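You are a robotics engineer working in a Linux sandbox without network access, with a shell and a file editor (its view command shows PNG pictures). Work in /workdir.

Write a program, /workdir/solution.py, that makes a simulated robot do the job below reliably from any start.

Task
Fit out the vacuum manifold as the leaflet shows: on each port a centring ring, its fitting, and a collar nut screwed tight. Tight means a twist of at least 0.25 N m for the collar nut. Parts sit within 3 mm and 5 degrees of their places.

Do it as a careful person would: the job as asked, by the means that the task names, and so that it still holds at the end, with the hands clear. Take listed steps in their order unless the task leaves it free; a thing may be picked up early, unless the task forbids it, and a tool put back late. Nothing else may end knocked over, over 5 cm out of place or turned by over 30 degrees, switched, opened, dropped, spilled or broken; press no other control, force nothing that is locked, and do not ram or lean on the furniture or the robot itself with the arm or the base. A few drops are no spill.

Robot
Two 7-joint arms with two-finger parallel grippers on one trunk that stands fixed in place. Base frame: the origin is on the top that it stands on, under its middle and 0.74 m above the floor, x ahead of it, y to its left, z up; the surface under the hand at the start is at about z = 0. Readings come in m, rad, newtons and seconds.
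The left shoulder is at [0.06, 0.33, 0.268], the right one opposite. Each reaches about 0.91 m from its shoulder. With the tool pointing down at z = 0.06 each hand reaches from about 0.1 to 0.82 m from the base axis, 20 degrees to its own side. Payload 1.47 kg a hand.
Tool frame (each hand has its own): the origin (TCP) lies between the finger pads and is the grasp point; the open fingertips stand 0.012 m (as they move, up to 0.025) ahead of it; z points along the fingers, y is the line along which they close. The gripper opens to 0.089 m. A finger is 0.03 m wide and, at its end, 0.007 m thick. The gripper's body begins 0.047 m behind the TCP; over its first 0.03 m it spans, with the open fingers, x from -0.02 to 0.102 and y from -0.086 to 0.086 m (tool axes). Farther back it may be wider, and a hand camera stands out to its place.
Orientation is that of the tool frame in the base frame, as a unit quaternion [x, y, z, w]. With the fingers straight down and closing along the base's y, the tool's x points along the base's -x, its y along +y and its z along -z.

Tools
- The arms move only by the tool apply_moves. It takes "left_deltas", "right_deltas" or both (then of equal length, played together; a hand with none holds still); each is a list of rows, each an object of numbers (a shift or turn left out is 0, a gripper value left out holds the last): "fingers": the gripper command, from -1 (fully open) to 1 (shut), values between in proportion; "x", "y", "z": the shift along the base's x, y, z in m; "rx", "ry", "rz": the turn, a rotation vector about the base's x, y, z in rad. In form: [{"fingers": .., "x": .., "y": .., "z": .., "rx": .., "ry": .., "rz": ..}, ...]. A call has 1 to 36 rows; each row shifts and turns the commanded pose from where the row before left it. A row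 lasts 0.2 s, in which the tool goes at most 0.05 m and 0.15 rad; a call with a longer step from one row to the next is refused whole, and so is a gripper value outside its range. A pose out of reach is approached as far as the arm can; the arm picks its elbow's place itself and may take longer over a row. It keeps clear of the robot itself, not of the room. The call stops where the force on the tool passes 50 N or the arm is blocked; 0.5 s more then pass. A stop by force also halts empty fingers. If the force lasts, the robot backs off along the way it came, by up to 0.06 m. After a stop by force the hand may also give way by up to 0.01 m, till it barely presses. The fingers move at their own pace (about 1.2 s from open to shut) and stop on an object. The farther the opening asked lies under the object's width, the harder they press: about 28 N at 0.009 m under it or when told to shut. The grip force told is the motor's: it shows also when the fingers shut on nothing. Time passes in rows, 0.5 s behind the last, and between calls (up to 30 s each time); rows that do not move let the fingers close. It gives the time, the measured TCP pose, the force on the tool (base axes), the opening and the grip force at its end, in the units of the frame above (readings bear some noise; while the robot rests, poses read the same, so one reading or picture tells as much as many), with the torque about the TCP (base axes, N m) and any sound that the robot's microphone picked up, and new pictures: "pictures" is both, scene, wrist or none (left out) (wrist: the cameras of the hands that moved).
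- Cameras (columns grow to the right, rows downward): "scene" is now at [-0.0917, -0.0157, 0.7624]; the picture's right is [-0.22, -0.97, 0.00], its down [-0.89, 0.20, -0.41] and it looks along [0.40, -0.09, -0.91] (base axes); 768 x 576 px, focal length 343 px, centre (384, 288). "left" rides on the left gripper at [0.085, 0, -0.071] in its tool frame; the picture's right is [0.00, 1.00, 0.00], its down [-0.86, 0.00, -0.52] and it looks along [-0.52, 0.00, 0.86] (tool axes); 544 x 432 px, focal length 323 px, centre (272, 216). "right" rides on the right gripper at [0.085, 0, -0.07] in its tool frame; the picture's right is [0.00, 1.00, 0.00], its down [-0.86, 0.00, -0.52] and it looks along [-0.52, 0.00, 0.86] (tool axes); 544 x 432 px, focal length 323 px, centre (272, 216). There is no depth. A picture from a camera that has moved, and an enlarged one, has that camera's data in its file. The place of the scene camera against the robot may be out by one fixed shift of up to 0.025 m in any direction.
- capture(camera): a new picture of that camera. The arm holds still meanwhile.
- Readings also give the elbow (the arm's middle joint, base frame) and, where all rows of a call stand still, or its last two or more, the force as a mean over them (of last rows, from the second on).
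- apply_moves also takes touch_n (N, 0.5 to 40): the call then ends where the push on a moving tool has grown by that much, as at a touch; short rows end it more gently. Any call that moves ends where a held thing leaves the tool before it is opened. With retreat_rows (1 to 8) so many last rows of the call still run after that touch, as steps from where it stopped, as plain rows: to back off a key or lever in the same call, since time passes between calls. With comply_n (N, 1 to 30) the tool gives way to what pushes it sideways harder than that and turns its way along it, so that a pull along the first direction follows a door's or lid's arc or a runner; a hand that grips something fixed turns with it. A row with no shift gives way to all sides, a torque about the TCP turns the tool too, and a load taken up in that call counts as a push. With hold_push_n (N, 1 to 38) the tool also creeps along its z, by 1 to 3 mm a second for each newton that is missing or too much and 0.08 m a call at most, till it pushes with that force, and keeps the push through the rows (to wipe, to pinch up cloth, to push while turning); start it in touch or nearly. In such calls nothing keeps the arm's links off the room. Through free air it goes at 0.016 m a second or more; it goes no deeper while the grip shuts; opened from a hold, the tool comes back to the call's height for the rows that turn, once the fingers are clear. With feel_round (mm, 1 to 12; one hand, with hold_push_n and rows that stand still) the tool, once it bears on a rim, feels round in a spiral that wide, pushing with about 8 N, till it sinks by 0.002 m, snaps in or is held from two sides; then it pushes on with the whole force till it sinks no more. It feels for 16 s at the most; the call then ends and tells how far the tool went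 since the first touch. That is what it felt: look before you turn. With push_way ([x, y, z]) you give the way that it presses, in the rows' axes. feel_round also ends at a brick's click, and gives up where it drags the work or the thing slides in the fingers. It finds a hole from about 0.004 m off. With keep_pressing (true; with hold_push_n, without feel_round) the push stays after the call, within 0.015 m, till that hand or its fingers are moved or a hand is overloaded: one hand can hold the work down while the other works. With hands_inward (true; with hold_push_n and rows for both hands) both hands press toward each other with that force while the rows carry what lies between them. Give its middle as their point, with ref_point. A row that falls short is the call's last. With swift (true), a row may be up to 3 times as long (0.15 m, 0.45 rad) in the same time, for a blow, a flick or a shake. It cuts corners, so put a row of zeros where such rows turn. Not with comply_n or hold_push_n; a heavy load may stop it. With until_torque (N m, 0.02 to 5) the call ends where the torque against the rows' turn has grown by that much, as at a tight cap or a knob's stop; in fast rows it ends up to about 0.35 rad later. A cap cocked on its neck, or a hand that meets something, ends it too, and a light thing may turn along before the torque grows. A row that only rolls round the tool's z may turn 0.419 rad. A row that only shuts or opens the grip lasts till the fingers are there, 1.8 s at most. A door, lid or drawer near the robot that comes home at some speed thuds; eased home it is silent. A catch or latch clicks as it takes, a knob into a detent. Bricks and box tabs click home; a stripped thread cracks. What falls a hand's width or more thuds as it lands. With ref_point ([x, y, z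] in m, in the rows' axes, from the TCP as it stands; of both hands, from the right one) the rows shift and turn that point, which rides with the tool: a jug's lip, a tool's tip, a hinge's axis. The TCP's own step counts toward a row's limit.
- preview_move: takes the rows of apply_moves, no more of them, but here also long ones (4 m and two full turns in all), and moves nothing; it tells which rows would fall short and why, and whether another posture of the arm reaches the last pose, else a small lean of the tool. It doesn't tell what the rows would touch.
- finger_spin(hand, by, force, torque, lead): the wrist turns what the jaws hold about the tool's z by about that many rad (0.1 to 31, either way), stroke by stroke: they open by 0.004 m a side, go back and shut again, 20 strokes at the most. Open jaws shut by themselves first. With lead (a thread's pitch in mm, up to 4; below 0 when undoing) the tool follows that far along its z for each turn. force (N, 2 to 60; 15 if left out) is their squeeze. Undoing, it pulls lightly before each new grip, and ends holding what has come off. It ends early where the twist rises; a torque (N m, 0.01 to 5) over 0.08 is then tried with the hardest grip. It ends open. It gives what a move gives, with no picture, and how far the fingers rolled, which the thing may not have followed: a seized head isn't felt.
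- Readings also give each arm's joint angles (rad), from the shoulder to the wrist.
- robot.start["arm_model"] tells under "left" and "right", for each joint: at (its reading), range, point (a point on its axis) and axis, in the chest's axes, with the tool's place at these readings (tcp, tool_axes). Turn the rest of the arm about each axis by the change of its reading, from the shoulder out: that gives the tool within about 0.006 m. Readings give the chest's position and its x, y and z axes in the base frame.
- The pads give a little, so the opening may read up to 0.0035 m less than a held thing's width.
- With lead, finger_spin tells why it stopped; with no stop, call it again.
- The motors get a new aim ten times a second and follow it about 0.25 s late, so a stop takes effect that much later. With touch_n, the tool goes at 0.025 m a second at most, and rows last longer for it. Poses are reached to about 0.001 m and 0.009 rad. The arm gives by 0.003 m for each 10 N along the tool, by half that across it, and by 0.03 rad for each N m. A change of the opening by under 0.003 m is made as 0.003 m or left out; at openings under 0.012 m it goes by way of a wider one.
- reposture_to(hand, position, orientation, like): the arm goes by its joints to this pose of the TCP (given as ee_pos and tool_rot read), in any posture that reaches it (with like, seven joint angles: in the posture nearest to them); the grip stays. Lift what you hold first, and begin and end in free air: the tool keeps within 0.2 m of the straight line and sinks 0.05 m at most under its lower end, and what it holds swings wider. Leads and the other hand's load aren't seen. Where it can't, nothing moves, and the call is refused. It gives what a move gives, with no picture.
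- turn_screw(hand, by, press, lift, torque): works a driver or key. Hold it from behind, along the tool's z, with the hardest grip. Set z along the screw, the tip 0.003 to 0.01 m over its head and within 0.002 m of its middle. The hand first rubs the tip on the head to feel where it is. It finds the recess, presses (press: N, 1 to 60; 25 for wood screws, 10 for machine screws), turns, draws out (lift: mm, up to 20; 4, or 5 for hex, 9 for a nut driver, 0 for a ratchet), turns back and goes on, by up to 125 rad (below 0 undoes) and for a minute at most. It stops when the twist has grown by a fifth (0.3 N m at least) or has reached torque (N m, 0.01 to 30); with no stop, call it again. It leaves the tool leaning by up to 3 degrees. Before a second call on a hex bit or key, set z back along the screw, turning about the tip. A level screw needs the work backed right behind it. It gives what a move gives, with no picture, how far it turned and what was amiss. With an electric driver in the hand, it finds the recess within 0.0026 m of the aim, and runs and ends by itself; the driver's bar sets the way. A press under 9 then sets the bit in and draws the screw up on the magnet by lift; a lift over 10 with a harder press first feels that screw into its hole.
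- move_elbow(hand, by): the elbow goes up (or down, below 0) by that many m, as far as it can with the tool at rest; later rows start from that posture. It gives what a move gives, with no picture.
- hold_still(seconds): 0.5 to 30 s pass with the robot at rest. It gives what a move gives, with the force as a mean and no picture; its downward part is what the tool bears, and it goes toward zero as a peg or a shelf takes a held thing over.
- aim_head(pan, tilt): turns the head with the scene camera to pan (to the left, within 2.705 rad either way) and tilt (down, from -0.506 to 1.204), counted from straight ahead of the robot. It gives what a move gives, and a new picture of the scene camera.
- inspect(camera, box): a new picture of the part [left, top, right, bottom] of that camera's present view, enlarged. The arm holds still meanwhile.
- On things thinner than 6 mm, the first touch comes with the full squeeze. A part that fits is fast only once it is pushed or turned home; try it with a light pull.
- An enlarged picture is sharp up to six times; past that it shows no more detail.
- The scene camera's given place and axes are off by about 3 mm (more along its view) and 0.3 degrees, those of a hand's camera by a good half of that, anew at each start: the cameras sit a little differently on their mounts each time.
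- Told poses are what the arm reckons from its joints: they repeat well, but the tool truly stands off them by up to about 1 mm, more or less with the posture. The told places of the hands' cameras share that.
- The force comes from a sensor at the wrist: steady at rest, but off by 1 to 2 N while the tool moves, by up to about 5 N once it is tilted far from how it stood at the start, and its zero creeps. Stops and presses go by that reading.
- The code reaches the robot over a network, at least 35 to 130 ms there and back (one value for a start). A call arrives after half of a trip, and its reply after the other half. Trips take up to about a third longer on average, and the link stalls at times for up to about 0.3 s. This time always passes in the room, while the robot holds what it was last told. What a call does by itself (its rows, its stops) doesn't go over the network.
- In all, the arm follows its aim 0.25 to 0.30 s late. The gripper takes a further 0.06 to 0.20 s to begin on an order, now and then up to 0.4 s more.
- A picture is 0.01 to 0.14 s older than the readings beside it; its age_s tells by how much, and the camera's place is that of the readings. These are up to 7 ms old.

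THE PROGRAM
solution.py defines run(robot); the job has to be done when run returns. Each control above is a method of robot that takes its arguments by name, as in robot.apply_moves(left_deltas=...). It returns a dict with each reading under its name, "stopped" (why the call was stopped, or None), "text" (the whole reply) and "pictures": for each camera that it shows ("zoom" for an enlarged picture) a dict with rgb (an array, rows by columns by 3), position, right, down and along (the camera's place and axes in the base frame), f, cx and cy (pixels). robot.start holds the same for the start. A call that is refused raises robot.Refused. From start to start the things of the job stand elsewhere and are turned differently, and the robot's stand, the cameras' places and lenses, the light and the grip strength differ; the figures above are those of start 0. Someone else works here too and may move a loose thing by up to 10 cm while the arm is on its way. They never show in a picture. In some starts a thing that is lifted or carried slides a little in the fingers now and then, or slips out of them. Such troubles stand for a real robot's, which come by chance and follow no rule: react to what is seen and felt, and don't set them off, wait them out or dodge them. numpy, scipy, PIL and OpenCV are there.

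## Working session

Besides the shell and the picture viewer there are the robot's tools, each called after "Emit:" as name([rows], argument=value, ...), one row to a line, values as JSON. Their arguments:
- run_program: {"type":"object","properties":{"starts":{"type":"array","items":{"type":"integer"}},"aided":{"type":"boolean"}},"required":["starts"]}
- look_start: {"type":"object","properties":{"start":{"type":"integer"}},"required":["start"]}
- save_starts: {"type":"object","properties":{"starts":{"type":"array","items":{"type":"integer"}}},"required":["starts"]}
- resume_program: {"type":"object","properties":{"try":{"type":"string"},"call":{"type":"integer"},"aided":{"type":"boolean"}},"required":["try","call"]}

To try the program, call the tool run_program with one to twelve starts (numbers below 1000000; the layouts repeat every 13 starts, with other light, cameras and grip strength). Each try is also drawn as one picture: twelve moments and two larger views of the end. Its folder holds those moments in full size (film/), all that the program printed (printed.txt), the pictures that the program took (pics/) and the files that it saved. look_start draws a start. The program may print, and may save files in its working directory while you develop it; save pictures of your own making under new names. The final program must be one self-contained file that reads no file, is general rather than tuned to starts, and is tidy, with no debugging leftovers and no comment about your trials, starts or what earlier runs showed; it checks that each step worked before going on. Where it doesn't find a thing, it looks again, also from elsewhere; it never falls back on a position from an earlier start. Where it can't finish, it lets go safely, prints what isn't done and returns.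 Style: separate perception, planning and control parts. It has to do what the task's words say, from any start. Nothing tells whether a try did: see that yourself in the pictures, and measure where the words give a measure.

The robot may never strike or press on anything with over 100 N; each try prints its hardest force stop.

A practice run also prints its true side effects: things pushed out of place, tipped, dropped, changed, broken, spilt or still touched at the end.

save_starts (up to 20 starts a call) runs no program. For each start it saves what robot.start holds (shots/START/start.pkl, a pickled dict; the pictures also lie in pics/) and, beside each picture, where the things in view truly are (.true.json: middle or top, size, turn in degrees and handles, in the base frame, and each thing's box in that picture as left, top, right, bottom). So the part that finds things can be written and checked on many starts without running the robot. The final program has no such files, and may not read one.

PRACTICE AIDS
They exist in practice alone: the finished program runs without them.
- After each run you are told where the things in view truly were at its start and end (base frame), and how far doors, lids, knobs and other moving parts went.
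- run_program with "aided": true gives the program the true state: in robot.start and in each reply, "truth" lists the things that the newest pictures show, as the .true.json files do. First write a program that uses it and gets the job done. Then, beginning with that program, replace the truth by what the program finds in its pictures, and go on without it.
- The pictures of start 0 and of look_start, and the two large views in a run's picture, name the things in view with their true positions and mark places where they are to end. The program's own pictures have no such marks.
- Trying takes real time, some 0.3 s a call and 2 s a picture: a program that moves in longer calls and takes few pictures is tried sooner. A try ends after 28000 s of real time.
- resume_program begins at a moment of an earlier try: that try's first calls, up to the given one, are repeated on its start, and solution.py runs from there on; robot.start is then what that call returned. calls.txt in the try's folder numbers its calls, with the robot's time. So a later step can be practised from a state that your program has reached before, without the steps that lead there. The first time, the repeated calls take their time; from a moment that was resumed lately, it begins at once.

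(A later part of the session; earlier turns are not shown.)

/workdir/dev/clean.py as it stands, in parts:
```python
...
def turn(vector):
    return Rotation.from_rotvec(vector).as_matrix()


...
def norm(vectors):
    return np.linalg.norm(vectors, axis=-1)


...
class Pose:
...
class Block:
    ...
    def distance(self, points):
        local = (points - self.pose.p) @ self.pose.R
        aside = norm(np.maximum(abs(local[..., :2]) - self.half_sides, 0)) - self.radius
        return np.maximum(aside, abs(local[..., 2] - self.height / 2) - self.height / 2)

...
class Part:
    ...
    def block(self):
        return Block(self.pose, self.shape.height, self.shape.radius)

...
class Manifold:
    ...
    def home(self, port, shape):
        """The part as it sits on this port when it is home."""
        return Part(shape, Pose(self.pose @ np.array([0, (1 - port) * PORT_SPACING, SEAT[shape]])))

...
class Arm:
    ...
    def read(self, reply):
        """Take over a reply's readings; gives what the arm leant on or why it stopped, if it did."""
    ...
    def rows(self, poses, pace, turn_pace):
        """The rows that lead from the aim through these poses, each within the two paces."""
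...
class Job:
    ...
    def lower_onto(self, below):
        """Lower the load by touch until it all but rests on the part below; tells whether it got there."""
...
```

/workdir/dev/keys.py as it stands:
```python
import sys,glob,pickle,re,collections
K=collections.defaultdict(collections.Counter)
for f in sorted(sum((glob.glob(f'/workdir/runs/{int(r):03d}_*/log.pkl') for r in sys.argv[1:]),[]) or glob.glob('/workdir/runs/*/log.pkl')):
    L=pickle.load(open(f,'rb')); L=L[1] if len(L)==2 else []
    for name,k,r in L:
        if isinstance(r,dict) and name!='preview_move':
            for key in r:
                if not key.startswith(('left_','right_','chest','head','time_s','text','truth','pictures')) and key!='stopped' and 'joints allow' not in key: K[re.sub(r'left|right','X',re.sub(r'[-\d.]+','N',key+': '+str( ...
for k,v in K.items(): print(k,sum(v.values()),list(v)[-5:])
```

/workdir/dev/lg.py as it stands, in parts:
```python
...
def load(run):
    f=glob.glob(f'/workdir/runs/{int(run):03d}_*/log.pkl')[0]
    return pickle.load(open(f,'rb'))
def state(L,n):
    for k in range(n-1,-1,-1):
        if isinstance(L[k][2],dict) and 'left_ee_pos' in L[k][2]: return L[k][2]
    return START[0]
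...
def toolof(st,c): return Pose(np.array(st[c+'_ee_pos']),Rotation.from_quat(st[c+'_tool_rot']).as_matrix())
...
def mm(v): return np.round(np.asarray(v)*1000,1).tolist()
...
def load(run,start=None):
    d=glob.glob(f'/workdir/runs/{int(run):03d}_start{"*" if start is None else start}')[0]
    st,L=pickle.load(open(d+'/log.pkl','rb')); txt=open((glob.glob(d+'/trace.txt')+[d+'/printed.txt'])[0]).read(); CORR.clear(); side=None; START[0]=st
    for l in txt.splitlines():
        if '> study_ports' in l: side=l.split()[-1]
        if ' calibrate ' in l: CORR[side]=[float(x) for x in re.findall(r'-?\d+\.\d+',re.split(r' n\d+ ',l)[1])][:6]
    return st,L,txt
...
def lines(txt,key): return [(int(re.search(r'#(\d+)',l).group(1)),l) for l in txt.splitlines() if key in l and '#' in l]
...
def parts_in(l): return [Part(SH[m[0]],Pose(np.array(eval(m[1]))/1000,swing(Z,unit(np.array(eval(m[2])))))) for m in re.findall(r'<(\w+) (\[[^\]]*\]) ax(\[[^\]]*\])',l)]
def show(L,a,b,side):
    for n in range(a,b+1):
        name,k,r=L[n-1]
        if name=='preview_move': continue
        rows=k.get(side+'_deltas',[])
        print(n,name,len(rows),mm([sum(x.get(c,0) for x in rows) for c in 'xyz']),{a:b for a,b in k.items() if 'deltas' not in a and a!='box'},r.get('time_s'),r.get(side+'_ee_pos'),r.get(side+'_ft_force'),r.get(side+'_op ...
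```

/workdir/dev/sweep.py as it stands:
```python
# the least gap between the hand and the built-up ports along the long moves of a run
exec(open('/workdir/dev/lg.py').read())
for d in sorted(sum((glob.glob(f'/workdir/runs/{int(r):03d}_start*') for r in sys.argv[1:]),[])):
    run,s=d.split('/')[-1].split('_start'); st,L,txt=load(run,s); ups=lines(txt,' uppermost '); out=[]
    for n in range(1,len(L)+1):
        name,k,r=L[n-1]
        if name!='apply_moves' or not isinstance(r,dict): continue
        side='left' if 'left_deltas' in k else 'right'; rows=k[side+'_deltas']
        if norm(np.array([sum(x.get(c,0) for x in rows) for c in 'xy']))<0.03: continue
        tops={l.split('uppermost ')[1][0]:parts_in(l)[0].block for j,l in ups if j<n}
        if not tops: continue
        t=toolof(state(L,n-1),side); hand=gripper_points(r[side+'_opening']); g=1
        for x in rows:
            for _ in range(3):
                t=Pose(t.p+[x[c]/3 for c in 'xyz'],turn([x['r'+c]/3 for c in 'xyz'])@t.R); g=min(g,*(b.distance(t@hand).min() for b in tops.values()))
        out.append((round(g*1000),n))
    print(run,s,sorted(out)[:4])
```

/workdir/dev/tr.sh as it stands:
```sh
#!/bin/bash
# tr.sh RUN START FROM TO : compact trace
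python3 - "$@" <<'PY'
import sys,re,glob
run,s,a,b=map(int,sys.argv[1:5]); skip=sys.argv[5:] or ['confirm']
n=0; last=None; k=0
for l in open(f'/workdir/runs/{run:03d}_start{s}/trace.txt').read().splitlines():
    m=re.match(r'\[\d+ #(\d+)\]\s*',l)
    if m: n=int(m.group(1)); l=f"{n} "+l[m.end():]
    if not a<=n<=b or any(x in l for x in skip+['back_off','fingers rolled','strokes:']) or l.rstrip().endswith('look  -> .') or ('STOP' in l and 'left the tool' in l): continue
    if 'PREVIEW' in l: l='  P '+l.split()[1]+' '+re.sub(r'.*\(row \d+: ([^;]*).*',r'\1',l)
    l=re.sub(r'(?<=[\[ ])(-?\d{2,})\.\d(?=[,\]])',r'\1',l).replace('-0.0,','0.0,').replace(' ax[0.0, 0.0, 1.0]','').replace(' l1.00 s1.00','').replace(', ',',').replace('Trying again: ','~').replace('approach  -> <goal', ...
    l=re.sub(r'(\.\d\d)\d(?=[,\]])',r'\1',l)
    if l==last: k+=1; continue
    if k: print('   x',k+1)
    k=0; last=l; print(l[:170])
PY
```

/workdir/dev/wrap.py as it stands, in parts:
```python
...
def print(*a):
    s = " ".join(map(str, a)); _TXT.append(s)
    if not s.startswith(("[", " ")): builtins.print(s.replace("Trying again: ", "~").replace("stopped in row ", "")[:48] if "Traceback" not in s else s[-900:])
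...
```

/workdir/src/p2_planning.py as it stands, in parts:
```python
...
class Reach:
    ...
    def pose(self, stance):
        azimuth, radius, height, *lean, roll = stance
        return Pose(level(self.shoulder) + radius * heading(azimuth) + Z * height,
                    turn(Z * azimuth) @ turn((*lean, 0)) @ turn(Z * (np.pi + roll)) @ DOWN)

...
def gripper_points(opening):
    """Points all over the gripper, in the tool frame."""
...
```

Emit:
run_program(starts=[102,49,57,58,54], aided=true)

```text
start 102: the program ran to its end; ended at 750 s after 294 calls; force stops 0; side effects: none; picture: runs/034_start102/film.png
truly, at the start (base frame, m): centring ring middle [0.399, -0.063, 0.007], turned -87.0 degrees; vent plug middle [0.166, 0.112, 0.024], turned 148.0 degrees; centring ring middle [0.392, 0.019, 0.007], turned 65.0 degrees; vacuum sensor middle [0.191, 0.183, 0.026], turned 127.0 degrees; centring ring middle [0.47, 0.171, 0.007], turned 52.0 degrees; hose nozzle middle [0.153, -0.039, 0.024], turned 149.0 degrees; collar nut middle [0.212, -0.32, 0.013], turned 175.0 degrees; collar nut middle [0.365, -0.298, 0.013], turned -16.0 degrees; collar nut middle [0.342, -0.161, 0.013], turned -153.0 degrees; leaflet middle [0.579, -0.106, 0.133], turned -91.0 degrees; scrap tray middle [0.29, 0.287, 0.018], turned -90.0 degrees; stirrer gland middle [0.262, -0.469, 0.077], turned -90.0 degrees; stem thermometer middle [0.2, -0.469, 0.049], turned -90.0 degrees; hand nut middle [0.26, 0.426, 0.084], turned -90.0 degrees; leaflet middle [0.539, 0.472, 0.133], turned -90.0 degrees; paddle stirrer middle [0.475, -0.565, 0.09], turned -90.0 degrees
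truly, at the end (base frame, m): vent plug middle [0.26, -0.017, 0.106], turned 148.0 degrees; vacuum sensor middle [0.261, -0.108, 0.108], turned 105.0 degrees; hose nozzle middle [0.26, -0.197, 0.106], turned 170.0 degrees; collar nut middle [0.26, -0.198, 0.08], turned -134.0 degrees; collar nut middle [0.26, -0.108, 0.08], turned -14.0 degrees; collar nut middle [0.26, -0.018, 0.08], turned 174.0 degrees; hand nut middle [0.26, 0.518, 0.084], turned -90.0 degrees; stirrer gland middle [0.262, -0.469, 0.077], turned -90.0 degrees; stem thermometer middle [0.2, -0.469, 0.049], turned -90.0 degrees; pump cover middle [0.26, 0.472, 0.077], turned -90.0 degrees; hand nut middle [0.26, 0.426, 0.084], turned -90.0 degrees; bearing plate middle [0.26, 0.472, 0.061], turned -90.0 degrees; wear plate middle [0.26, 0.472, 0.052], turned -90.0 degrees; thermometer pocket middle [0.138, -0.469, 0.05], turned -90.0 degrees; glass kettle middle [0.303, -0.725, 0.07], turned -90.0 degrees; gland cap middle [0.3, -0.58, 0.007], turned -90.0 degrees
The manifold is fitted out.
sim 749.8 real 645 cpu 50 calls 294 pics 63

start 49: the program ran to its end; ended at 845 s after 306 calls; force stops 0; side effects: none; picture: runs/034_start49/film.png
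truly, at the start (base frame, m): centring ring middle [0.22, 0.18, 0.007], turned -8.0 degrees; vent plug middle [0.292, 0.12, 0.024], turned -82.0 degrees; centring ring middle [0.355, 0.013, 0.007], turned 112.0 degrees; vacuum sensor middle [0.152, 0.115, 0.026], turned -34.0 degrees; centring ring middle [0.138, 0.054, 0.007], turned -97.0 degrees; hose nozzle middle [0.164, -0.016, 0.024], turned -62.0 degrees; collar nut middle [0.361, -0.073, 0.013], turned -9.0 degrees; collar nut middle [0.38, -0.181, 0.013], turned 166.0 degrees; collar nut middle [0.132, -0.167, 0.013], turned 17.0 degrees; leaflet middle [0.566, -0.133, 0.133], turned -85.0 degrees; scrap tray middle [0.29, 0.287, 0.018], turned -90.0 degrees; hand nut middle [0.26, 0.426, 0.084], turned -90.0 degrees; stirrer gland middle [0.262, -0.469, 0.077], turned -90.0 degrees; leaflet middle [0.539, 0.472, 0.133], turned -90.0 degrees; stem thermometer middle [0.2, -0.469, 0.049], turned -90.0 degrees; pump cover middle [0.26, 0.472, 0.077], turned -90.0 degrees
truly, at the end (base frame, m): vent plug middle [0.261, -0.018, 0.106], turned -95.0 degrees; vacuum sensor middle [0.26, -0.108, 0.108], turned -64.0 degrees; hose nozzle middle [0.26, -0.199, 0.106], turned -102.0 degrees; collar nut middle [0.26, -0.018, 0.08], turned -29.0 degrees; collar nut middle [0.26, -0.108, 0.08], turned 124.0 degrees; collar nut middle [0.26, -0.198, 0.08], turned 107.0 degrees; hand nut middle [0.26, 0.518, 0.084], turned -90.0 degrees; stirrer gland middle [0.262, -0.469, 0.077], turned -90.0 degrees; stem thermometer middle [0.2, -0.469, 0.049], turned -90.0 degrees; pump cover middle [0.26, 0.472, 0.077], turned -90.0 degrees; hand nut middle [0.26, 0.426, 0.084], turned -90.0 degrees; bearing plate middle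 [0.26, 0.472, 0.061], turned -90.0 degrees; wear plate middle [0.26, 0.472, 0.052], turned -90.0 degrees; thermometer pocket middle [0.138, -0.469, 0.05], turned -90.0 degrees; glass kettle middle [0.303, -0.725, 0.07], turned -90.0 degrees; gland cap middle [0.3, -0.58, 0.007], turned -90.0 degrees
~the centring ring is no longer where it was.
The manifold is fitted out.
sim 844.8 real 757 cpu 77 calls 306 pics 70

start 57: the program ran to its end; ended at 845 s after 325 calls; force stops 0; side effects: none; picture: runs/034_start57/film.png
truly, at the start (base frame, m): centring ring middle [0.188, 0.211, 0.007], turned -29.0 degrees; vent plug middle [0.27, 0.141, 0.024], turned 60.0 degrees; centring ring middle [0.096, -0.056, 0.007], turned 180.0 degrees; vacuum sensor middle [0.355, -0.04, 0.026], turned -50.0 degrees; centring ring middle [0.158, -0.001, 0.007], turned 144.0 degrees; hose nozzle middle [0.362, 0.158, 0.024], turned 67.0 degrees; collar nut middle [0.157, -0.258, 0.013], turned -28.0 degrees; collar nut middle [0.402, -0.295, 0.013], turned -176.0 degrees; collar nut middle [0.371, -0.113, 0.013], turned -18.0 degrees; stirrer gland middle [0.262, -0.469, 0.077], turned -90.0 degrees; leaflet middle [0.587, -0.087, 0.133], turned -95.0 degrees; stem thermometer middle [0.2, -0.469, 0.049], turned -90.0 degrees; scrap tray middle [0.29, 0.287, 0.018], turned -90.0 degrees; paddle stirrer middle [0.475, -0.565, 0.09], turned -90.0 degrees
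truly, at the end (base frame, m): vent plug middle [0.26, -0.018, 0.106], turned 40.0 degrees; vacuum sensor middle [0.26, -0.107, 0.108], turned -60.0 degrees; hose nozzle middle [0.261, -0.198, 0.106], turned 27.0 degrees; collar nut middle [0.26, -0.198, 0.08], turned -130.0 degrees; collar nut middle [0.26, -0.108, 0.08], turned -160.0 degrees; collar nut middle [0.26, -0.018, 0.08], turned -47.0 degrees; hand nut middle [0.26, 0.518, 0.084], turned -90.0 degrees; stirrer gland middle [0.262, -0.469, 0.077], turned -90.0 degrees; stem thermometer middle [0.2, -0.469, 0.049], turned -90.0 degrees; pump cover middle [0.26, 0.472, 0.077], turned -90.0 degrees; hand nut middle [0.26, 0.426, 0.084], turned -90.0 degrees; bearing plate middle [0.26, 0.472, 0.061], turned -90.0 degrees; wear plate middle [0.26, 0.472, 0.052], turned -90.0 degrees; thermometer pocket middle [0.138, -0.469, 0.05], turned -90.0 degrees; glass kettle middle [0.303, -0.725, 0.07], turned -90.0 degrees; gland cap middle [0.3, -0.58, 0.007], turned -90.0 degrees
~the centring ring is no longer where it was.
The manifold is fitted out.
sim 844.8 real 757 cpu 107 calls 325 pics 70

start 58: the program ran to its end; ended at 812 s after 334 calls; force stops 0; side effects: none; picture: runs/034_start58/film.png
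truly, at the start (base frame, m): centring ring middle [0.06, -0.08, 0.007], turned 71.0 degrees; vent plug middle [0.35, 0.132, 0.024], turned -2.0 degrees; centring ring middle [0.265, 0.029, 0.007], turned -91.0 degrees; vacuum sensor middle [0.313, -0.046, 0.026], turned 47.0 degrees; centring ring middle [0.095, 0.119, 0.007], turned -166.0 degrees; hose nozzle middle [0.079, -0.157, 0.024], turned -97.0 degrees; collar nut middle [0.326, -0.343, 0.013], turned 173.0 degrees; collar nut middle [0.244, -0.364, 0.013], turned 75.0 degrees; collar nut middle [0.362, -0.182, 0.013], turned -43.0 degrees; leaflet middle [0.535, -0.194, 0.133], turned -93.0 degrees; stirrer gland middle [0.212, -0.519, 0.077], turned -90.0 degrees; scrap tray middle [0.24, 0.237, 0.018], turned -90.0 degrees; paddle stirrer middle [0.425, -0.615, 0.09], turned -90.0 degrees; thermometer pocket middle [0.088, -0.519, 0.05], turned -90.0 degrees
truly, at the end (base frame, m): vent plug middle [0.21, -0.067, 0.106], turned -32.0 degrees; vacuum sensor middle [0.21, -0.158, 0.108], turned 23.0 degrees; hose nozzle middle [0.21, -0.248, 0.106], turned -146.0 degrees; collar nut middle [0.21, -0.068, 0.08], turned -132.0 degrees; collar nut middle [0.21, -0.248, 0.08], turned 147.0 degrees; collar nut middle [0.21, -0.158, 0.08], turned -106.0 degrees; stirrer gland middle [0.212, -0.519, 0.077], turned -90.0 degrees; hand nut middle [0.21, 0.468, 0.084], turned -90.0 degrees; stem thermometer middle [0.15, -0.519, 0.049], turned -90.0 degrees; pump cover middle [0.21, 0.422, 0.077], turned -90.0 degrees; thermometer pocket middle [0.088, -0.519, 0.05], turned -90.0 degrees; hand nut middle [0.21, 0.376, 0.084], turned -90.0 degrees; paddle stirrer middle [0.425, -0.615, 0.09], turned -90.0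 degrees; gland cap middle [0.25, -0.63, 0.007], turned -90.0 degrees; glass kettle middle [0.253, -0.775, 0.07], turned -90.0 degrees; head plate middle [0.102, -0.645, 0.022], turned 90.0 degrees
~3 (left hand): the held thing left the tool; th
The manifold is fitted out.
sim 811.7 real 737 cpu 83 calls 334 pics 71

start 54: the program ran to its end; ended at 908 s after 429 calls; force stops 0; side effects: none; picture: runs/034_start54/film.png
truly, at the start (base frame, m): centring ring middle [0.159, -0.016, 0.007], turned 81.0 degrees; vent plug middle [0.358, -0.2, 0.024], turned -53.0 degrees; centring ring middle [0.388, -0.073, 0.007], turned 118.0 degrees; vacuum sensor middle [0.378, 0.12, 0.026], turned 99.0 degrees; centring ring middle [0.22, 0.058, 0.007], turned 129.0 degrees; hose nozzle middle [0.299, 0.087, 0.024], turned -24.0 degrees; collar nut middle [0.333, -0.286, 0.013], turned -121.0 degrees; collar nut middle [0.397, -0.404, 0.013], turned -168.0 degrees; collar nut middle [0.146, -0.154, 0.013], turned 77.0 degrees; leaflet middle [0.572, -0.138, 0.133], turned -97.0 degrees; paddle stirrer middle [0.475, -0.615, 0.09], turned -90.0 degrees; gland cap middle [0.3, -0.63, 0.007], turned -90.0 degrees; head plate middle [0.152, -0.645, 0.022], turned 90.0 degrees; scrap tray middle [0.29, 0.237, 0.018], turned -90.0 degrees; leaflet middle [0.624, -0.775, 0.133], turned -90.0 degrees; leaflet middle [0.539, 0.422, 0.133], turned -90.0 degrees
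truly, at the end (base frame, m): vent plug middle [0.26, -0.068, 0.106], turned -53.0 degrees; vacuum sensor middle [0.26, -0.158, 0.108], turned 17.0 degrees; hose nozzle middle [0.261, -0.248, 0.106], turned -55.0 degrees; collar nut middle [0.26, -0.248, 0.08], turned -145.0 degrees; collar nut middle [0.26, -0.158, 0.08], turned -143.0 degrees; collar nut middle [0.26, -0.068, 0.08], turned 57.0 degrees; stirrer gland middle [0.262, -0.519, 0.077], turned -90.0 degrees; stem thermometer middle [0.2, -0.519, 0.049], turned -90.0 degrees; hand nut middle [0.26, 0.468, 0.084], turned -90.0 degrees; thermometer pocket middle [0.138, -0.519, 0.05], turned -90.0 degrees; pump cover middle [0.26, 0.422, 0.077], turned -90.0 degrees; bearing plate middle [0.26, 0.422, 0.061], turned -90.0 degrees; hand nut middle [0.26, 0.376, 0.084], turned -90.0 degrees; wear plate middle [0.26, 0.422, 0.052], turned -90.0 degrees; gland cap middle [0.3, -0.63, 0.007], turned -90.0 degrees; head plate middle [0.152, -0.645, 0.022], turned 90.0 degrees
The manifold is fitted out.
sim 908.0 real 762 cpu 77 calls 429 pics 95
```

```bash
cd /workdir; python3 dev/sweep.py 34; python3 dev/keys.py 34 | grep -i "lean\|heard"; bash dev/tr.sh 34 54 48 330 confirm line_up lower_onto find_held grip spin "  P " put_on | cut -c1-110 | head -70
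```

```text
034 102 [(16, 195), (17, 186), (19, 172), (19, 265)]
034 49 [(17, 190), (18, 236), (21, 84), (22, 245)]
034 54 [(16, 278), (17, 305), (19, 288), (21, 333)]
034 57 [(-2, 280), (22, 194), (23, 185), (23, 213)]
034 58 [(20, 185), (23, 271), (24, 224), (29, 233)]
49 go left [260,-157,230] st[-1.18,0.53,0.23,0.0,0.0,-1.9] c0.20> 
50 calibrate <pose [260,-157,0.0]> -> <pose [260,-158,0.0]> n11 [0.7,-0.4,1.9] [1.9,-0.4,-0.5]
50 > pick_up [<ring [220,58,-0.0] l0.98 s0.93>,<ring [387,-74,-0.0] l0.99 s0.97>,<ring [161,-17,0.0] l0.96 s0.
52 go left [387,-74,27] st[-0.89,0.52,0.03,0.0,0.0,-1.9] c0.05> 
62 go left [260,-69,99] st[-1.11,0.45,0.1,0.0,0.0,-0.99] c0.00> 
68 uppermost 0 -> <ring [260,-68,71] ax[-0.00,0.00,1.0] l0.98 s0.99> home[260,-68]
68 > pick_up [<ring [220,58,-0.0] l0.98 s0.93>,<ring [161,-17,0.0] l0.96 s0.95>]
70 go left [161,-17,27] st[-1.29,0.36,0.03,0.0,0.0,-0.98] c0.04> 
71 look  -> . -ring
79 go left [260,-158,99] st[-1.18,0.53,0.1,0.0,0.0,-0.91] c0.00> 
85 uppermost 1 -> <ring [260,-158,71] ax[-0.00,0.00,1.0] l0.98 s0.98> home[260,-158]
85 > pick_up [<ring [220,57,-0.0] l0.98 s0.93>]
87 go left [220,57,27] st[-1.04,0.32,0.03,0.0,0.0,-0.88] c0.05> 
89 look  -> . -ring
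97 go left [260,-248,99] st[-1.24,0.61,0.1,0.0,0.0,-0.68] c0.00> 
109 uppermost 2 -> <ring [261,-247,71] ax[-0.00,0.00,1.0] l0.97 s0.97> home[260,-248]
109 > pick_up [<plug [359,-200,0.0] l0.96 s0.90>]
112 go left [359,-200,46] st[-1.06,0.61,0.05,0.0,0.0,-0.69] c0.03> 
113 look  -> . -ring
121 go left [260,-68,128] st[-1.1,0.45,0.13,0.0,0.0,-0.64] c0.00> 
132 uppermost 0 -> <plug [260,-68,83] ax[0.00,-0.00,1.0] l0.95 s0.98> home[260,-68]
132 > pick_up [<sensor [379,121,-0.0] l0.78 s0.90>]
137 go right [379,121,46] st[0.95,0.55,0.05,0.0,0.0,-1.83] c0.31> 
138 look  -> . -plug
146 go right [260,-158,128] st[0.71,0.26,0.13,0.0,0.0,-1.75] c0.00> 
159 uppermost 1 -> <sensor [261,-159,84] ax[-0.11,0.15,0.98] l0.78 s0.97> home[260,-158]
159 > pick_up [<sensor [261,-159,84] ax[-0.11,0.15,0.98] l0.78 s0.97>]
162 go right [258,-155,130] st[0.72,0.26,0.13,-0.1,0.0,-1.59] c0.48> 
163 look  -> . +<sensor [261,-159,84] ax[-0.11,0.15,0.98] l0.78 s0.97> -sensor
170 go right [263,-161,128] st[0.69,0.26,0.13,0.1,0.0,-1.56] c0.00> 
183 uppermost 1 -> <ring [262,-165,77] ax[-0.05,0.25,0.96] l0.86 s0.74> home[260,-158]
185 go right [260,-158,210] st[0.71,0.26,0.21,0.0,0.0,-1.57] c0.00> 
186 uppermost 1 -> <port [259,-157,57] ax[-0.00,0.02,1.0] l0.66 s0.72> home[260,-158]
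188 go right [260,-158,210] st[0.71,0.26,0.21,0.0,0.0,-1.5] c0.00> 
189 uppermost 1 -> <port [259,-157,57] ax[-0.00,0.02,1.0] l0.68 s0.73> home[260,-158]
191 go right [260,-158,210] st[0.71,0.26,0.21,0.0,0.0,0.0] c0.00> 
192 uppermost 1 -> <ring [261,-164,74] ax[-0.07,0.3,0.95] l0.94 s0.96> home[260,-158]
192 > pick_up [<ring [261,-164,74] ax[-0.07,0.3,0.95] l0.94 s0.96>]
195 go right [261,-164,102] st[0.69,0.26,0.1,-0.22,0.11,-2.02] c0.65> 
196 look  -> . +<ring [261,-164,74] ax[-0.07,0.3,0.95] l0.94 s0.96> -sensor
204 go right [262,-168,98] st[0.67,0.26,0.1,0.08,-0.05,-2.07] c0.00> 
218 uppermost 1 -> <ring [259,-156,71] ax[0.00,0.00,1.0] l0.97 s0.95> home[260,-158]
220 go right [223,89,330] st[1.2,0.45,0.33,0.0,0.0,-2.2] c0.67> 
221 look  -> . -ring
223 go right [157,-581,330] st[-1.2,0.27,0.33,0.0,0.0,-1.1] c0.64> 
228 go right [489,-197,330] st[0.3,0.45,0.33,0.0,0.0,-2.2] c0.89> 
231 go right [157,-78,330] st[1.2,0.27,0.33,0.0,0.0,-2.2] c1.01> 
235 go right [157,-581,330] st[-1.2,0.27,0.33,0.0,0.0,1.1] c0.90> 
242 go left [317,250,330] st[-0.3,0.27,0.33,0.0,0.0,-1.1] c1.21> 
245 go left [489,197,330] st[-0.3,0.45,0.33,0.0,0.0,-2.2] c1.21> 
250 go right [157,-581,330] st[-1.2,0.27,0.33,0.0,0.0,2.2] c1.36> 
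254 go right [510,-330,330] st[0.0,0.45,0.33,0.0,0.0,2.2] c1.19> 
257 go right [431,-584,330] st[-0.6,0.45,0.33,0.0,0.0,2.2] c1.29> 
263 go left [157,581,330] st[1.2,0.27,0.33,0.0,0.0,-1.1] c1.45> 
266 go left [510,330,330] st[0.0,0.45,0.33,0.0,0.0,-2.2] c1.31> 
269 go left [223,-89,330] st[-1.2,0.45,0.33,0.0,0.0,-2.2] c0.42> 
272 look  -> . +<sensor [141,-21,18] ax[-0.03,-0.99,-0.11] l0.89 s0.86> cpu2.2
272 > pick_up [<sensor [141,-21,18] ax[-0.03,-0.99,-0.11] l0.89 s0.86>]
  P left the arm would meet the other arm
   x 4
278 go left [139,-61,31] st[-1.37,0.4,0.03,-0.05,0.5,0.11] c6.20>  cpu4.3
285 > set_down 
288 go left [397,76,43] st[-0.65,0.42,0.04,0.88,0.45,2.04] c0.77> 
290 > lose <sensor [399,84,6.9] ax[0.03,0.19,0.98]>
293 look  -> . +<sensor [400,83,0.0]> -sensor
293 > pick_up [<sensor [400,83,0.0]>]
296 go left [400,83,46] st[-0.63,0.42,0.05,0.0,0.0,2.02] c0.02> 
305 go left [260,-158,128] st[-1.18,0.53,0.13,0.0,0.0,2.05] c0.00> 
311 uppermost 1 -> <sensor [260,-157,82] ax[-0.00,0.00,1.0] l0.90 s0.97> home[260,-158]
311 > pick_up [<nozzle [299,87,-0.0] l0.93 s0.83>]
```

```bash
cd /workdir && cat > /tmp/a.py <<'E'
exec(open('/workdir/dev/lg.py').read())
st,L,txt=load(34,54)
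for a,b in ((147,159),(171,183)):
  for n in range(a,b+1):
    name,k,r=L[n-1]; rows=k.get('right_deltas',[])
    print(n,name[:7],len(rows),mm([sum(x.get(c,0) for x in rows) for c in 'xyz']),rows[0].get('fingers','') if rows else '',k.get('touch_n',''),r.get('time_s'),r.get('right_ee_pos'),r.get('right_ft_force'),r.get('right_opening'),r.get('right_gripper_force'),(r['stopped'] or '')[30:60],[(t['name'][-4:],mm(t['centre']),t['tilt']) for t in r.get('truth',[]) if norm(np.array(t['centre'][:2])-(.26,-.158))<.02])
E
python3 /tmp/a.py; bash dev/tr.sh 34 54 146 158 confirm; bash dev/tr.sh 34 57 270 283 confirm
```

```text
147 inspect 0 [0, 0, 0]   None None None None None  [('ring', [260.0, -158.0, 79.0], 0), ('nsor', [261.0, -159.0, 162.0], 0)]
148 apply_m 2 [-0.7, 0.4, -45.8]  3 226.5 [0.2596, -0.1588, 0.1363] [-0.2, 0.2, -0.5] 0.0264 27.5  [('ring', [260.0, -158.0, 79.0], 0), ('nsor', [260.0, -159.0, 116.0], 0)]
149 apply_m 2 [0.3, 0.3, -0.0]   227.5 [0.2601, -0.158, 0.1361] [-0.1, 0.0, -0.5] 0.0264 27.1  [('ring', [260.0, -158.0, 79.0], 0), ('nsor', [260.0, -158.0, 116.0], 0)]
150 apply_m 8 [0.0, -0.1, -6.9]  3 229.7 [0.2599, -0.1578, 0.1292] [0.1, 0.0, -0.5] 0.0264 27.6  [('ring', [260.0, -158.0, 79.0], 0), ('nsor', [260.0, -158.0, 109.0], 0)]
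151 apply_m 2 [0.1, -0.2, 0.0]   230.7 [0.2601, -0.1577, 0.1294] [0.0, 0.0, -0.4] 0.0264 27.6  [('ring', [260.0, -158.0, 79.0], 0), ('nsor', [260.0, -158.0, 109.0], 0)]
152 apply_m 2 [0.0, -0.3, -0.1]   231.7 [0.2601, -0.1577, 0.1293] [0.0, 0.0, -0.4] 0.0264 27.5  [('ring', [260.0, -158.0, 79.0], 0), ('nsor', [260.0, -158.0, 109.0], 0)]
153 apply_m 2 [0.0, -0.3, -0.0]   232.6 [0.2603, -0.1591, 0.1289] [-0.2, 0.3, -0.7] 0.0264 27.8  [('ring', [260.0, -158.0, 79.0], 0), ('nsor', [260.0, -159.0, 109.0], 0)]
154 apply_m 2 [-0.1, 0.4, 0.2]   233.6 [0.2606, -0.158, 0.1296] [-0.2, 0.0, -0.8] 0.0264 28.0  [('ring', [260.0, -158.0, 79.0], 0), ('nsor', [261.0, -158.0, 110.0], 0)]
155 apply_m 2 [-0.2, -0.1, -0.2]   234.6 [0.2606, -0.1579, 0.1293] [-0.3, -0.1, -0.7] 0.0264 27.5  [('ring', [260.0, -158.0, 79.0], 0), ('nsor', [261.0, -158.0, 109.0], 0)]
156 apply_m 2 [-0.2, -0.2, -0.0]   235.8 [0.2597, -0.1582, 0.1293] [-0.2, -0.3, 0.2] 0.0264 27.5  [('ring', [261.0, -160.0, 82.0], 10), ('nsor', [259.0, -157.0, 110.0], 10)]
157 apply_m 1 [0, 0, 0] 0.0786516853932584  236.9 [0.2596, -0.1582, 0.1292] [-0.2, -0.2, 0.3] 0.0409 0.1  [('ring', [261.0, -160.0, 82.0], 11), ('nsor', [258.0, -156.0, 110.0], 11)]
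158 apply_m 4 [0.0, 0.0, 53.0]   238.3 [0.26, -0.1586, 0.1826] [-0.1, 0.2, 0.0] 0.0409 0.0  [('ring', [261.0, -160.0, 82.0], 11), ('nsor', [258.0, -156.0, 110.0], 11)]
159 inspect 0 [0, 0, 0]   None None None None None  [('ring', [261.0, -160.0, 82.0], 11), ('nsor', [258.0, -156.0, 110.0], 11)]
171 inspect 0 [0, 0, 0]   None None None None None  [('ring', [261.0, -160.0, 82.0], 10), ('nsor', [261.0, -158.0, 162.0], 1)]
172 apply_m 2 [-0.5, -0.8, -46.2]  3 254.7 [0.2633, -0.1626, 0.1367] [0.2, -0.1, -0.4] 0.0267 27.4  [('ring', [261.0, -160.0, 82.0], 10), ('nsor', [260.0, -159.0, 116.0], 1)]
173 apply_m 9 [-0.1, -0.0, -7.2]  3 256.4 [0.2633, -0.1628, 0.1334] [-0.1, -0.8, 1.0] 0.0267 27.8  the force on the tool changed [('ring', [261.0, -160.0, 81.0], 9), ('nsor', [260.0, -159.0, 113.0], 1)]
174 apply_m 4 [0.0, 0.0, 49.0]  8 259.1 [0.2628, -0.1629, 0.1827] [0.0, -0.1, -0.5] 0.0267 28.6  [('ring', [261.0, -160.0, 81.0], 9), ('nsor', [260.0, -159.0, 162.0], 1)]
175 inspect 0 [0, 0, 0]   None None None None None  [('ring', [261.0, -160.0, 81.0], 9), ('nsor', [260.0, -159.0, 162.0], 1)]
176 apply_m 2 [-0.2, 0.9, -46.1]  3 261.9 [0.2633, -0.1615, 0.1361] [-0.1, -0.2, -0.4] 0.0267 27.9  [('ring', [261.0, -160.0, 81.0], 9), ('nsor', [260.0, -158.0, 116.0], 0)]
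177 apply_m 2 [-0.2, -0.2, 0.2]   262.9 [0.2634, -0.1615, 0.1363] [-0.1, -0.2, -0.3] 0.0267 28.0  [('ring', [261.0, -160.0, 81.0], 9), ('nsor', [260.0, -158.0, 116.0], 0)]
178 apply_m 2 [-0.3, -0.2, 0.1]   263.9 [0.2631, -0.1621, 0.1371] [0.1, -0.2, -0.6] 0.0267 27.8  [('ring', [261.0, -160.0, 81.0], 9), ('nsor', [260.0, -159.0, 117.0], 1)]
179 apply_m 9 [-0.1, 0.1, -7.3]  3 266.2 [0.2625, -0.1623, 0.1293] [0.0, -0.3, -0.7] 0.0264 27.8  [('ring', [260.0, -162.0, 82.0], 16), ('nsor', [257.0, -156.0, 120.0], 3)]
180 apply_m 2 [0.2, 0.2, 0.1]   267.2 [0.2626, -0.1622, 0.1295] [0.0, -0.2, -0.8] 0.0264 28.3  [('ring', [260.0, -162.0, 82.0], 16), ('nsor', [257.0, -155.0, 120.0], 3)]
181 apply_m 1 [0, 0, 0] 0.0786516853932584  268.6 [0.2625, -0.1622, 0.1295] [-0.3, -0.2, 0.0] 0.0413 0.0  [('ring', [261.0, -162.0, 82.0], 18)]
182 apply_m 4 [0.0, 0.0, 52.9]   269.9 [0.263, -0.1617, 0.1829] [-0.1, -0.3, 0.3] 0.0413 0.0  [('ring', [261.0, -162.0, 82.0], 18)]
183 inspect 0 [0, 0, 0]   None None None None None  [('ring', [261.0, -162.0, 82.0], 18)]
146 go right [260,-158,128] st[0.71,0.26,0.13,0.0,0.0,-1.75] c0.00> 
147 find_held <pose [261,-158,182]> <sensor [-0.3,0.0,46] ax[-0.00,0.0,-1.0]> 0.0264 -> <sensor [-0.1,0.0,46] ax[-0.00,0.0,-1.0]> 
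147 line_up 1 <ring [260,-158,72]> -> <ring [260,-158,72] l0.90 s0.68> 
156 lower_onto <ring [260,-158,72] l0.90 s0.68> -> True tcp[259,-158,129] F[-0.2,-0.3,0.2] op0.0264 sq27.5 held<sensor [259,-158,83] ax[-0.00,0.00,1.0]>
280 go left [155,-258,29] st[-1.41,0.6,0.03,-0.1,0.02,1.41] c0.73>  cpu12.5
281 look  -> . -nut
```

```bash
cd /workdir && grep -c "lower_onto.*-> True" runs/0{2,3}*/trace.txt | awk -F: '{s+=$2} END{print s,"ok"}'; grep "lower_onto.*-> False" runs/0{1[5-9],2,3}*/trace.txt | cut -c1-80; bash dev/tr.sh 34 54 171 175 confirm find_held | grep line_up; cat > /tmp/a.py <<'E'
exec(open('/workdir/dev/lg.py').read())
for s,n in ((57,280),):
    st,L,txt=load(34,s); ups=lines(txt,' uppermost ')
    name,k,r=L[n-1]; side='left' if 'left_deltas' in k else 'right'; rows=k[side+'_deltas']
    show(L,n-2,n,side)
    tops={l.split('uppermost ')[1][0]:parts_in(l)[0] for j,l in ups if j<n}
    t=toolof(state(L,n-1),side); hand=gripper_points(r[side+'_opening'])
    for i,x in enumerate(rows):
        for _ in range(3):
            t=Pose(t.p+[x[c]/3 for c in 'xyz'],turn([x['r'+c]/3 for c in 'xyz'])@t.R)
            d,key,j=min((b.block.distance(t@hand).min(),key,b.block.distance(t@hand).argmin()) for key,b in tops.items())
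            if d<0.012: print('  ',i,mm(t.p),round(d*1000),key,mm(hand[j]),mm(t@hand[j]))
    print(mm(t.p))
E
python3 /tmp/a.py
```

```text
331 ok
runs/015_start24/trace.txt:[196 #144]    lower_onto <ring [259.8, -106.8, 72.0] 
runs/023_start20/trace.txt:[186 #127]    lower_onto <ring [259.9, -18.1, 72.0] a
runs/023_start21/trace.txt:[168 #121]    lower_onto <ring [260.3, -18.4, 72.0] a
runs/023_start24/trace.txt:[174 #131]    lower_onto <ring [260.7, -17.0, 72.0] a
runs/023_start24/trace.txt:[217 #154]    lower_onto <ring [260.5, -107.2, 72.0] 
runs/023_start27/trace.txt:[192 #133]    lower_onto <ring [260.1, -317.9, 72.0] 
runs/023_start27/trace.txt:[200 #137]    lower_onto <ring [259.9, -317.9, 72.0] 
runs/023_start27/trace.txt:[291 #207]    lower_onto <ring [261.1, -498.3, 72.0] 
runs/025_start40/trace.txt:[439 #298]    lower_onto <ring [261.2, -405.7, 72.0] 
runs/025_start40/trace.txt:[499 #341]    lower_onto <ring [261.4, -496.0, 72.0] 
runs/028_start33/trace.txt:[808 #93]    lower_onto <ring [260.1, -107.8, 72.0] a
runs/029_start32/trace.txt:[505 #88]    lower_onto <ring [209.7, -68.9, 72.0] ax
runs/030_start46/trace.txt:[263 #152]    lower_onto <ring [260.4, -108.1, 72.0] 
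runs/030_start46/trace.txt:[275 #161]    lower_onto <ring [260.5, -108.0, 72.0] 
runs/033_start59/trace.txt:[420 #217]    lower_onto <ring [259.5, -108.1, 72.0] 
runs/034_start54/trace.txt:[256 #173]    lower_onto <ring [260.5, -158.5, 72.0] 
runs/034_start54/trace.txt:[300 #207]    lower_onto <port [260.3, -157.8, 60.0] 
171 line_up 1 <ring [260,-158,72]> -> <ring [260,-158,72] l0.88 s0.60> 
175 line_up 1 <ring [260,-158,72]> -> <ring [260,-158,72] l0.89 s0.54> 
279 apply_moves 36 [131.0, -669.0, -134.3] {} 688.6 [0.378, -0.1048, 0.2254] [-0.2, 0.2, -0.2] 0.0641  []
280 apply_moves 12 [-215.5, -154.4, -134.3] {} 691.6 [0.1621, -0.2588, 0.0917] [-0.2, 0.4, -0.3] 0.0641  []
   5 [274.6, -197.9, 153.8] 12 2 [-15.5, -32.1, 19.9] [250.7, -170.3, 135.5]
   5 [267.4, -203.1, 149.3] 8 2 [0.0, -32.1, 19.9] [259.0, -172.0, 129.6]
   5 [260.2, -208.3, 144.8] 5 2 [0.0, -32.1, 11.9] [253.0, -177.0, 133.1]
   6 [252.3, -212.9, 140.3] 1 2 [15.5, -32.1, 19.9] [260.1, -178.9, 119.2]
   6 [244.5, -217.5, 135.9] -2 2 [15.5, -32.1, 6.6] [254.0, -183.5, 128.0]
   6 [236.6, -222.1, 131.4] 0 2 [15.5, -32.1, 6.6] [246.6, -188.2, 123.5]
   7 [228.7, -226.7, 126.9] 3 2 [15.5, -32.1, -6.7] [240.6, -192.9, 132.3]
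   7 [220.9, -231.3, 122.4] 10 2 [15.5, -32.1, -6.7] [233.2, -197.6, 127.8]
[162.5, -259.2, 91.1]
```

```bash
cd /workdir && cat > /tmp/a.py <<'E'
exec(open('/workdir/dev/lg.py').read())
for run,s in ((23,20),(23,21),(23,24),(23,27),(30,46),(33,59)):
    st,L,txt=load(run,s)
    for n,l in lines(txt,'lower_onto'):
        if '-> False' not in l: continue
        a=max(j for j,_ in lines(txt,'line_up') if j<n); home=parts_in(l)[0].pose.p; print(run,s,[x for j,x in lines(txt,'find_held') if j==a][0].split('->')[1])
        for j in [n-1,n,n+1]:
            name,k,r=L[j-1]; side='left' if 'left_deltas' in k else 'right'; rows=k.get(side+'_deltas',[])
            print('  ',j-a,side[0],len(rows),mm(r.get(side+'_ee_pos',0)),r.get(side+'_ft_force'),bool(r['stopped']),[(t['name'][-4:],[round(1000*c) for c in t['centre']],t['tilt']) for t in r.get('truth',[]) if norm(np.array(t['centre'][:2])-home[:2])<.02])
E
python3 /tmp/a.py | tr -d "'" | sed 's/, /,/g'; grep -h "line_up.*-> <ring" runs/0{2,3}*/trace.txt | sed 's/.* s\([0-9.]*\)>.*/\1/' | sort | awk '{a[NR]=$1} END{for(i=1;i<=14;i++) printf "%s ",a[i]; print "n",NR,"med",a[int(NR/2)]}'
```

```text
23 20  <plug [-0.3,0.1,46.6] ax[0.006,0.0,-1.0] l1.00 s0.91> 
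   1 r 2 [260.0,-18.4,136.3] [0.1,0.4,-0.8] False [(ring,[260,-18,79],0),(plug,[260,-18,108],0)]
   2 r 8 [259.7,-17.9,133.5] [0.1,0.2,-0.3] True [(ring,[260,-18,79],0),(plug,[260,-18,105],0)]
   3 r 4 [260.2,-17.9,183.0] [0.5,0.2,-1.0] False [(ring,[260,-18,79],0),(plug,[260,-18,155],0)]
23 21  <plug [0.9,-0.6,54.2] ax[0.032,0.0,-0.999] l1.00 s0.87> 
   6 l 2 [260.5,-15.6,143.9] [-0.2,-0.3,-1.6] False [(plug,[260,-16,111],2),(ring,[260,-18,79],0)]
   7 l 8 [260.9,-15.6,139.0] [-0.2,0.0,-1.1] True [(plug,[260,-16,106],1),(ring,[260,-17,79],0)]
   8 l 4 [260.5,-16.1,183.0] [0.0,0.0,-1.6] False [(plug,[260,-17,150],1),(ring,[260,-18,79],0)]
23 24  <plug [0.3,0.2,46.9] ax[0.0,-0.0,-1.0] l1.00 s0.85> 
   1 l 2 [260.7,-17.0,136.7] [0.1,-0.2,-1.1] False [(ring,[260,-18,79],0),(plug,[260,-18,113],0)]
   2 l 8 [261.0,-16.9,132.1] [-0.1,-0.1,-1.4] True [(ring,[260,-18,79],0),(plug,[261,-18,109],0)]
   3 l 4 [261.0,-16.9,182.9] [0.0,-0.1,-1.4] False [(ring,[260,-18,79],0),(plug,[261,-18,159],0)]
23 24  <sensor [0.6,0.3,46.6] ax[0.0,0.0,-1.0] l1.00 s0.99> 
   1 r 2 [259.9,-106.8,136.5] [-0.4,0.4,-1.0] False [(ring,[260,-108,79],0),(nsor,[260,-108,116],0)]
   2 r 8 [259.8,-106.1,131.9] [0.0,-0.7,0.1] True [(ring,[260,-108,79],0),(nsor,[260,-107,111],0)]
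   3 r 4 [260.0,-106.3,182.7] [0.1,-0.1,-0.9] False [(ring,[260,-108,79],0),(nsor,[261,-107,162],0)]
23 27  <plug [2.5,0.5,46.7] ax[0.003,-0.0,-1.0] l1.00 s0.71> 
   1 r 2 [257.7,-319.8,136.9] [-0.2,0.3,-1.2] False [(plug,[258,-319,111],0),(ring,[260,-318,79],0)]
   2 r 9 [258.1,-319.4,133.6] [-0.2,0.8,-0.8] True [(plug,[259,-319,108],1),(ring,[260,-318,79],0)]
   3 r 4 [257.9,-320.0,183.5] [0.0,0.6,-1.2] False [(plug,[259,-319,158],1),(ring,[259,-318,79],0)]
23 27  <plug [2.6,0.4,46.7] ax[0.003,-0.0,-1.0] l1.00 s0.85> 
   1 r 2 [258.0,-320.1,137.0] [-0.1,0.5,-1.1] False [(plug,[258,-319,111],1),(ring,[259,-318,79],0)]
   2 r 9 [257.8,-320.0,133.5] [0.1,0.5,-1.1] True [(plug,[258,-319,108],1),(ring,[260,-318,79],0)]
   3 r 4 [257.8,-319.7,182.8] [0.0,0.7,-1.2] False [(plug,[258,-319,157],1),(ring,[259,-318,79],0)]
23 27  <nozzle [-0.1,0.3,44.6] ax[0.001,-0.0,-1.0] l1.00 s0.85> 
   2 r 2 [261.3,-498.1,134.7] [-0.2,0.8,-0.6] False [(ring,[261,-498,79],0),(zzle,[261,-498,114],0)]
   3 r 9 [261.9,-498.7,129.4] [-0.2,1.1,-0.5] True [(ring,[261,-498,79],0),(zzle,[261,-498,109],1)]
   4 r 4 [261.8,-497.9,181.0] [-0.1,0.9,-0.7] False [(ring,[261,-498,79],0),(zzle,[261,-498,160],1)]
30 46  <sensor [0.6,0.4,46.5] ax[0.0,-0.0,-1.0] l1.00 s0.99> 
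   1 l 2 [261.0,-108.3,136.7] [0.2,-0.2,-0.8] False [(ring,[261,-108,79],0),(nsor,[261,-108,114],0)]
   2 l 9 [261.3,-108.4,132.4] [0.0,-0.2,-1.0] True [(ring,[261,-108,79],0),(nsor,[262,-108,110],0)]
   3 l 4 [260.9,-108.6,182.7] [0.2,-0.3,-0.9] False [(ring,[261,-108,79],0),(nsor,[261,-108,160],0)]
30 46  <sensor [1.4,0.7,46.5] ax[0.0,-0.0,-1.0] l1.00 s0.75> 
   6 l 2 [261.6,-108.8,136.7] [-0.1,-0.3,-0.7] False [(ring,[261,-108,79],0),(nsor,[262,-108,114],0)]
   7 l 9 [261.7,-108.9,133.4] [-0.1,0.1,-0.3] True [(ring,[261,-108,79],0),(nsor,[262,-108,111],1)]
   8 l 4 [261.9,-108.8,182.5] [0.2,-0.3,-0.9] False [(ring,[261,-108,79],0),(nsor,[262,-108,160],1)]
33 59  <sensor [-0.3,-0.4,46.5] ax[0.002,-0.0,-1.0] l1.00 s0.99> 
   7 r 2 [259.9,-107.0,136.0] [0.6,-1.0,-1.4] False [(nsor,[261,-107,115],0),(ring,[260,-108,79],0)]
   8 r 8 [259.9,-107.3,132.1] [0.7,-0.8,-1.2] True [(nsor,[260,-107,111],0),(ring,[260,-108,79],0)]
   9 r 4 [259.8,-107.4,182.1] [0.7,-0.5,-1.0] False [(nsor,[260,-108,162],0),(ring,[260,-108,79],0)]
0.54 0.60 0.60 0.61 0.62 0.63 0.64 0.67 0.67 0.68 0.70 0.70 0.71 0.73 n 128 med 0.91
```

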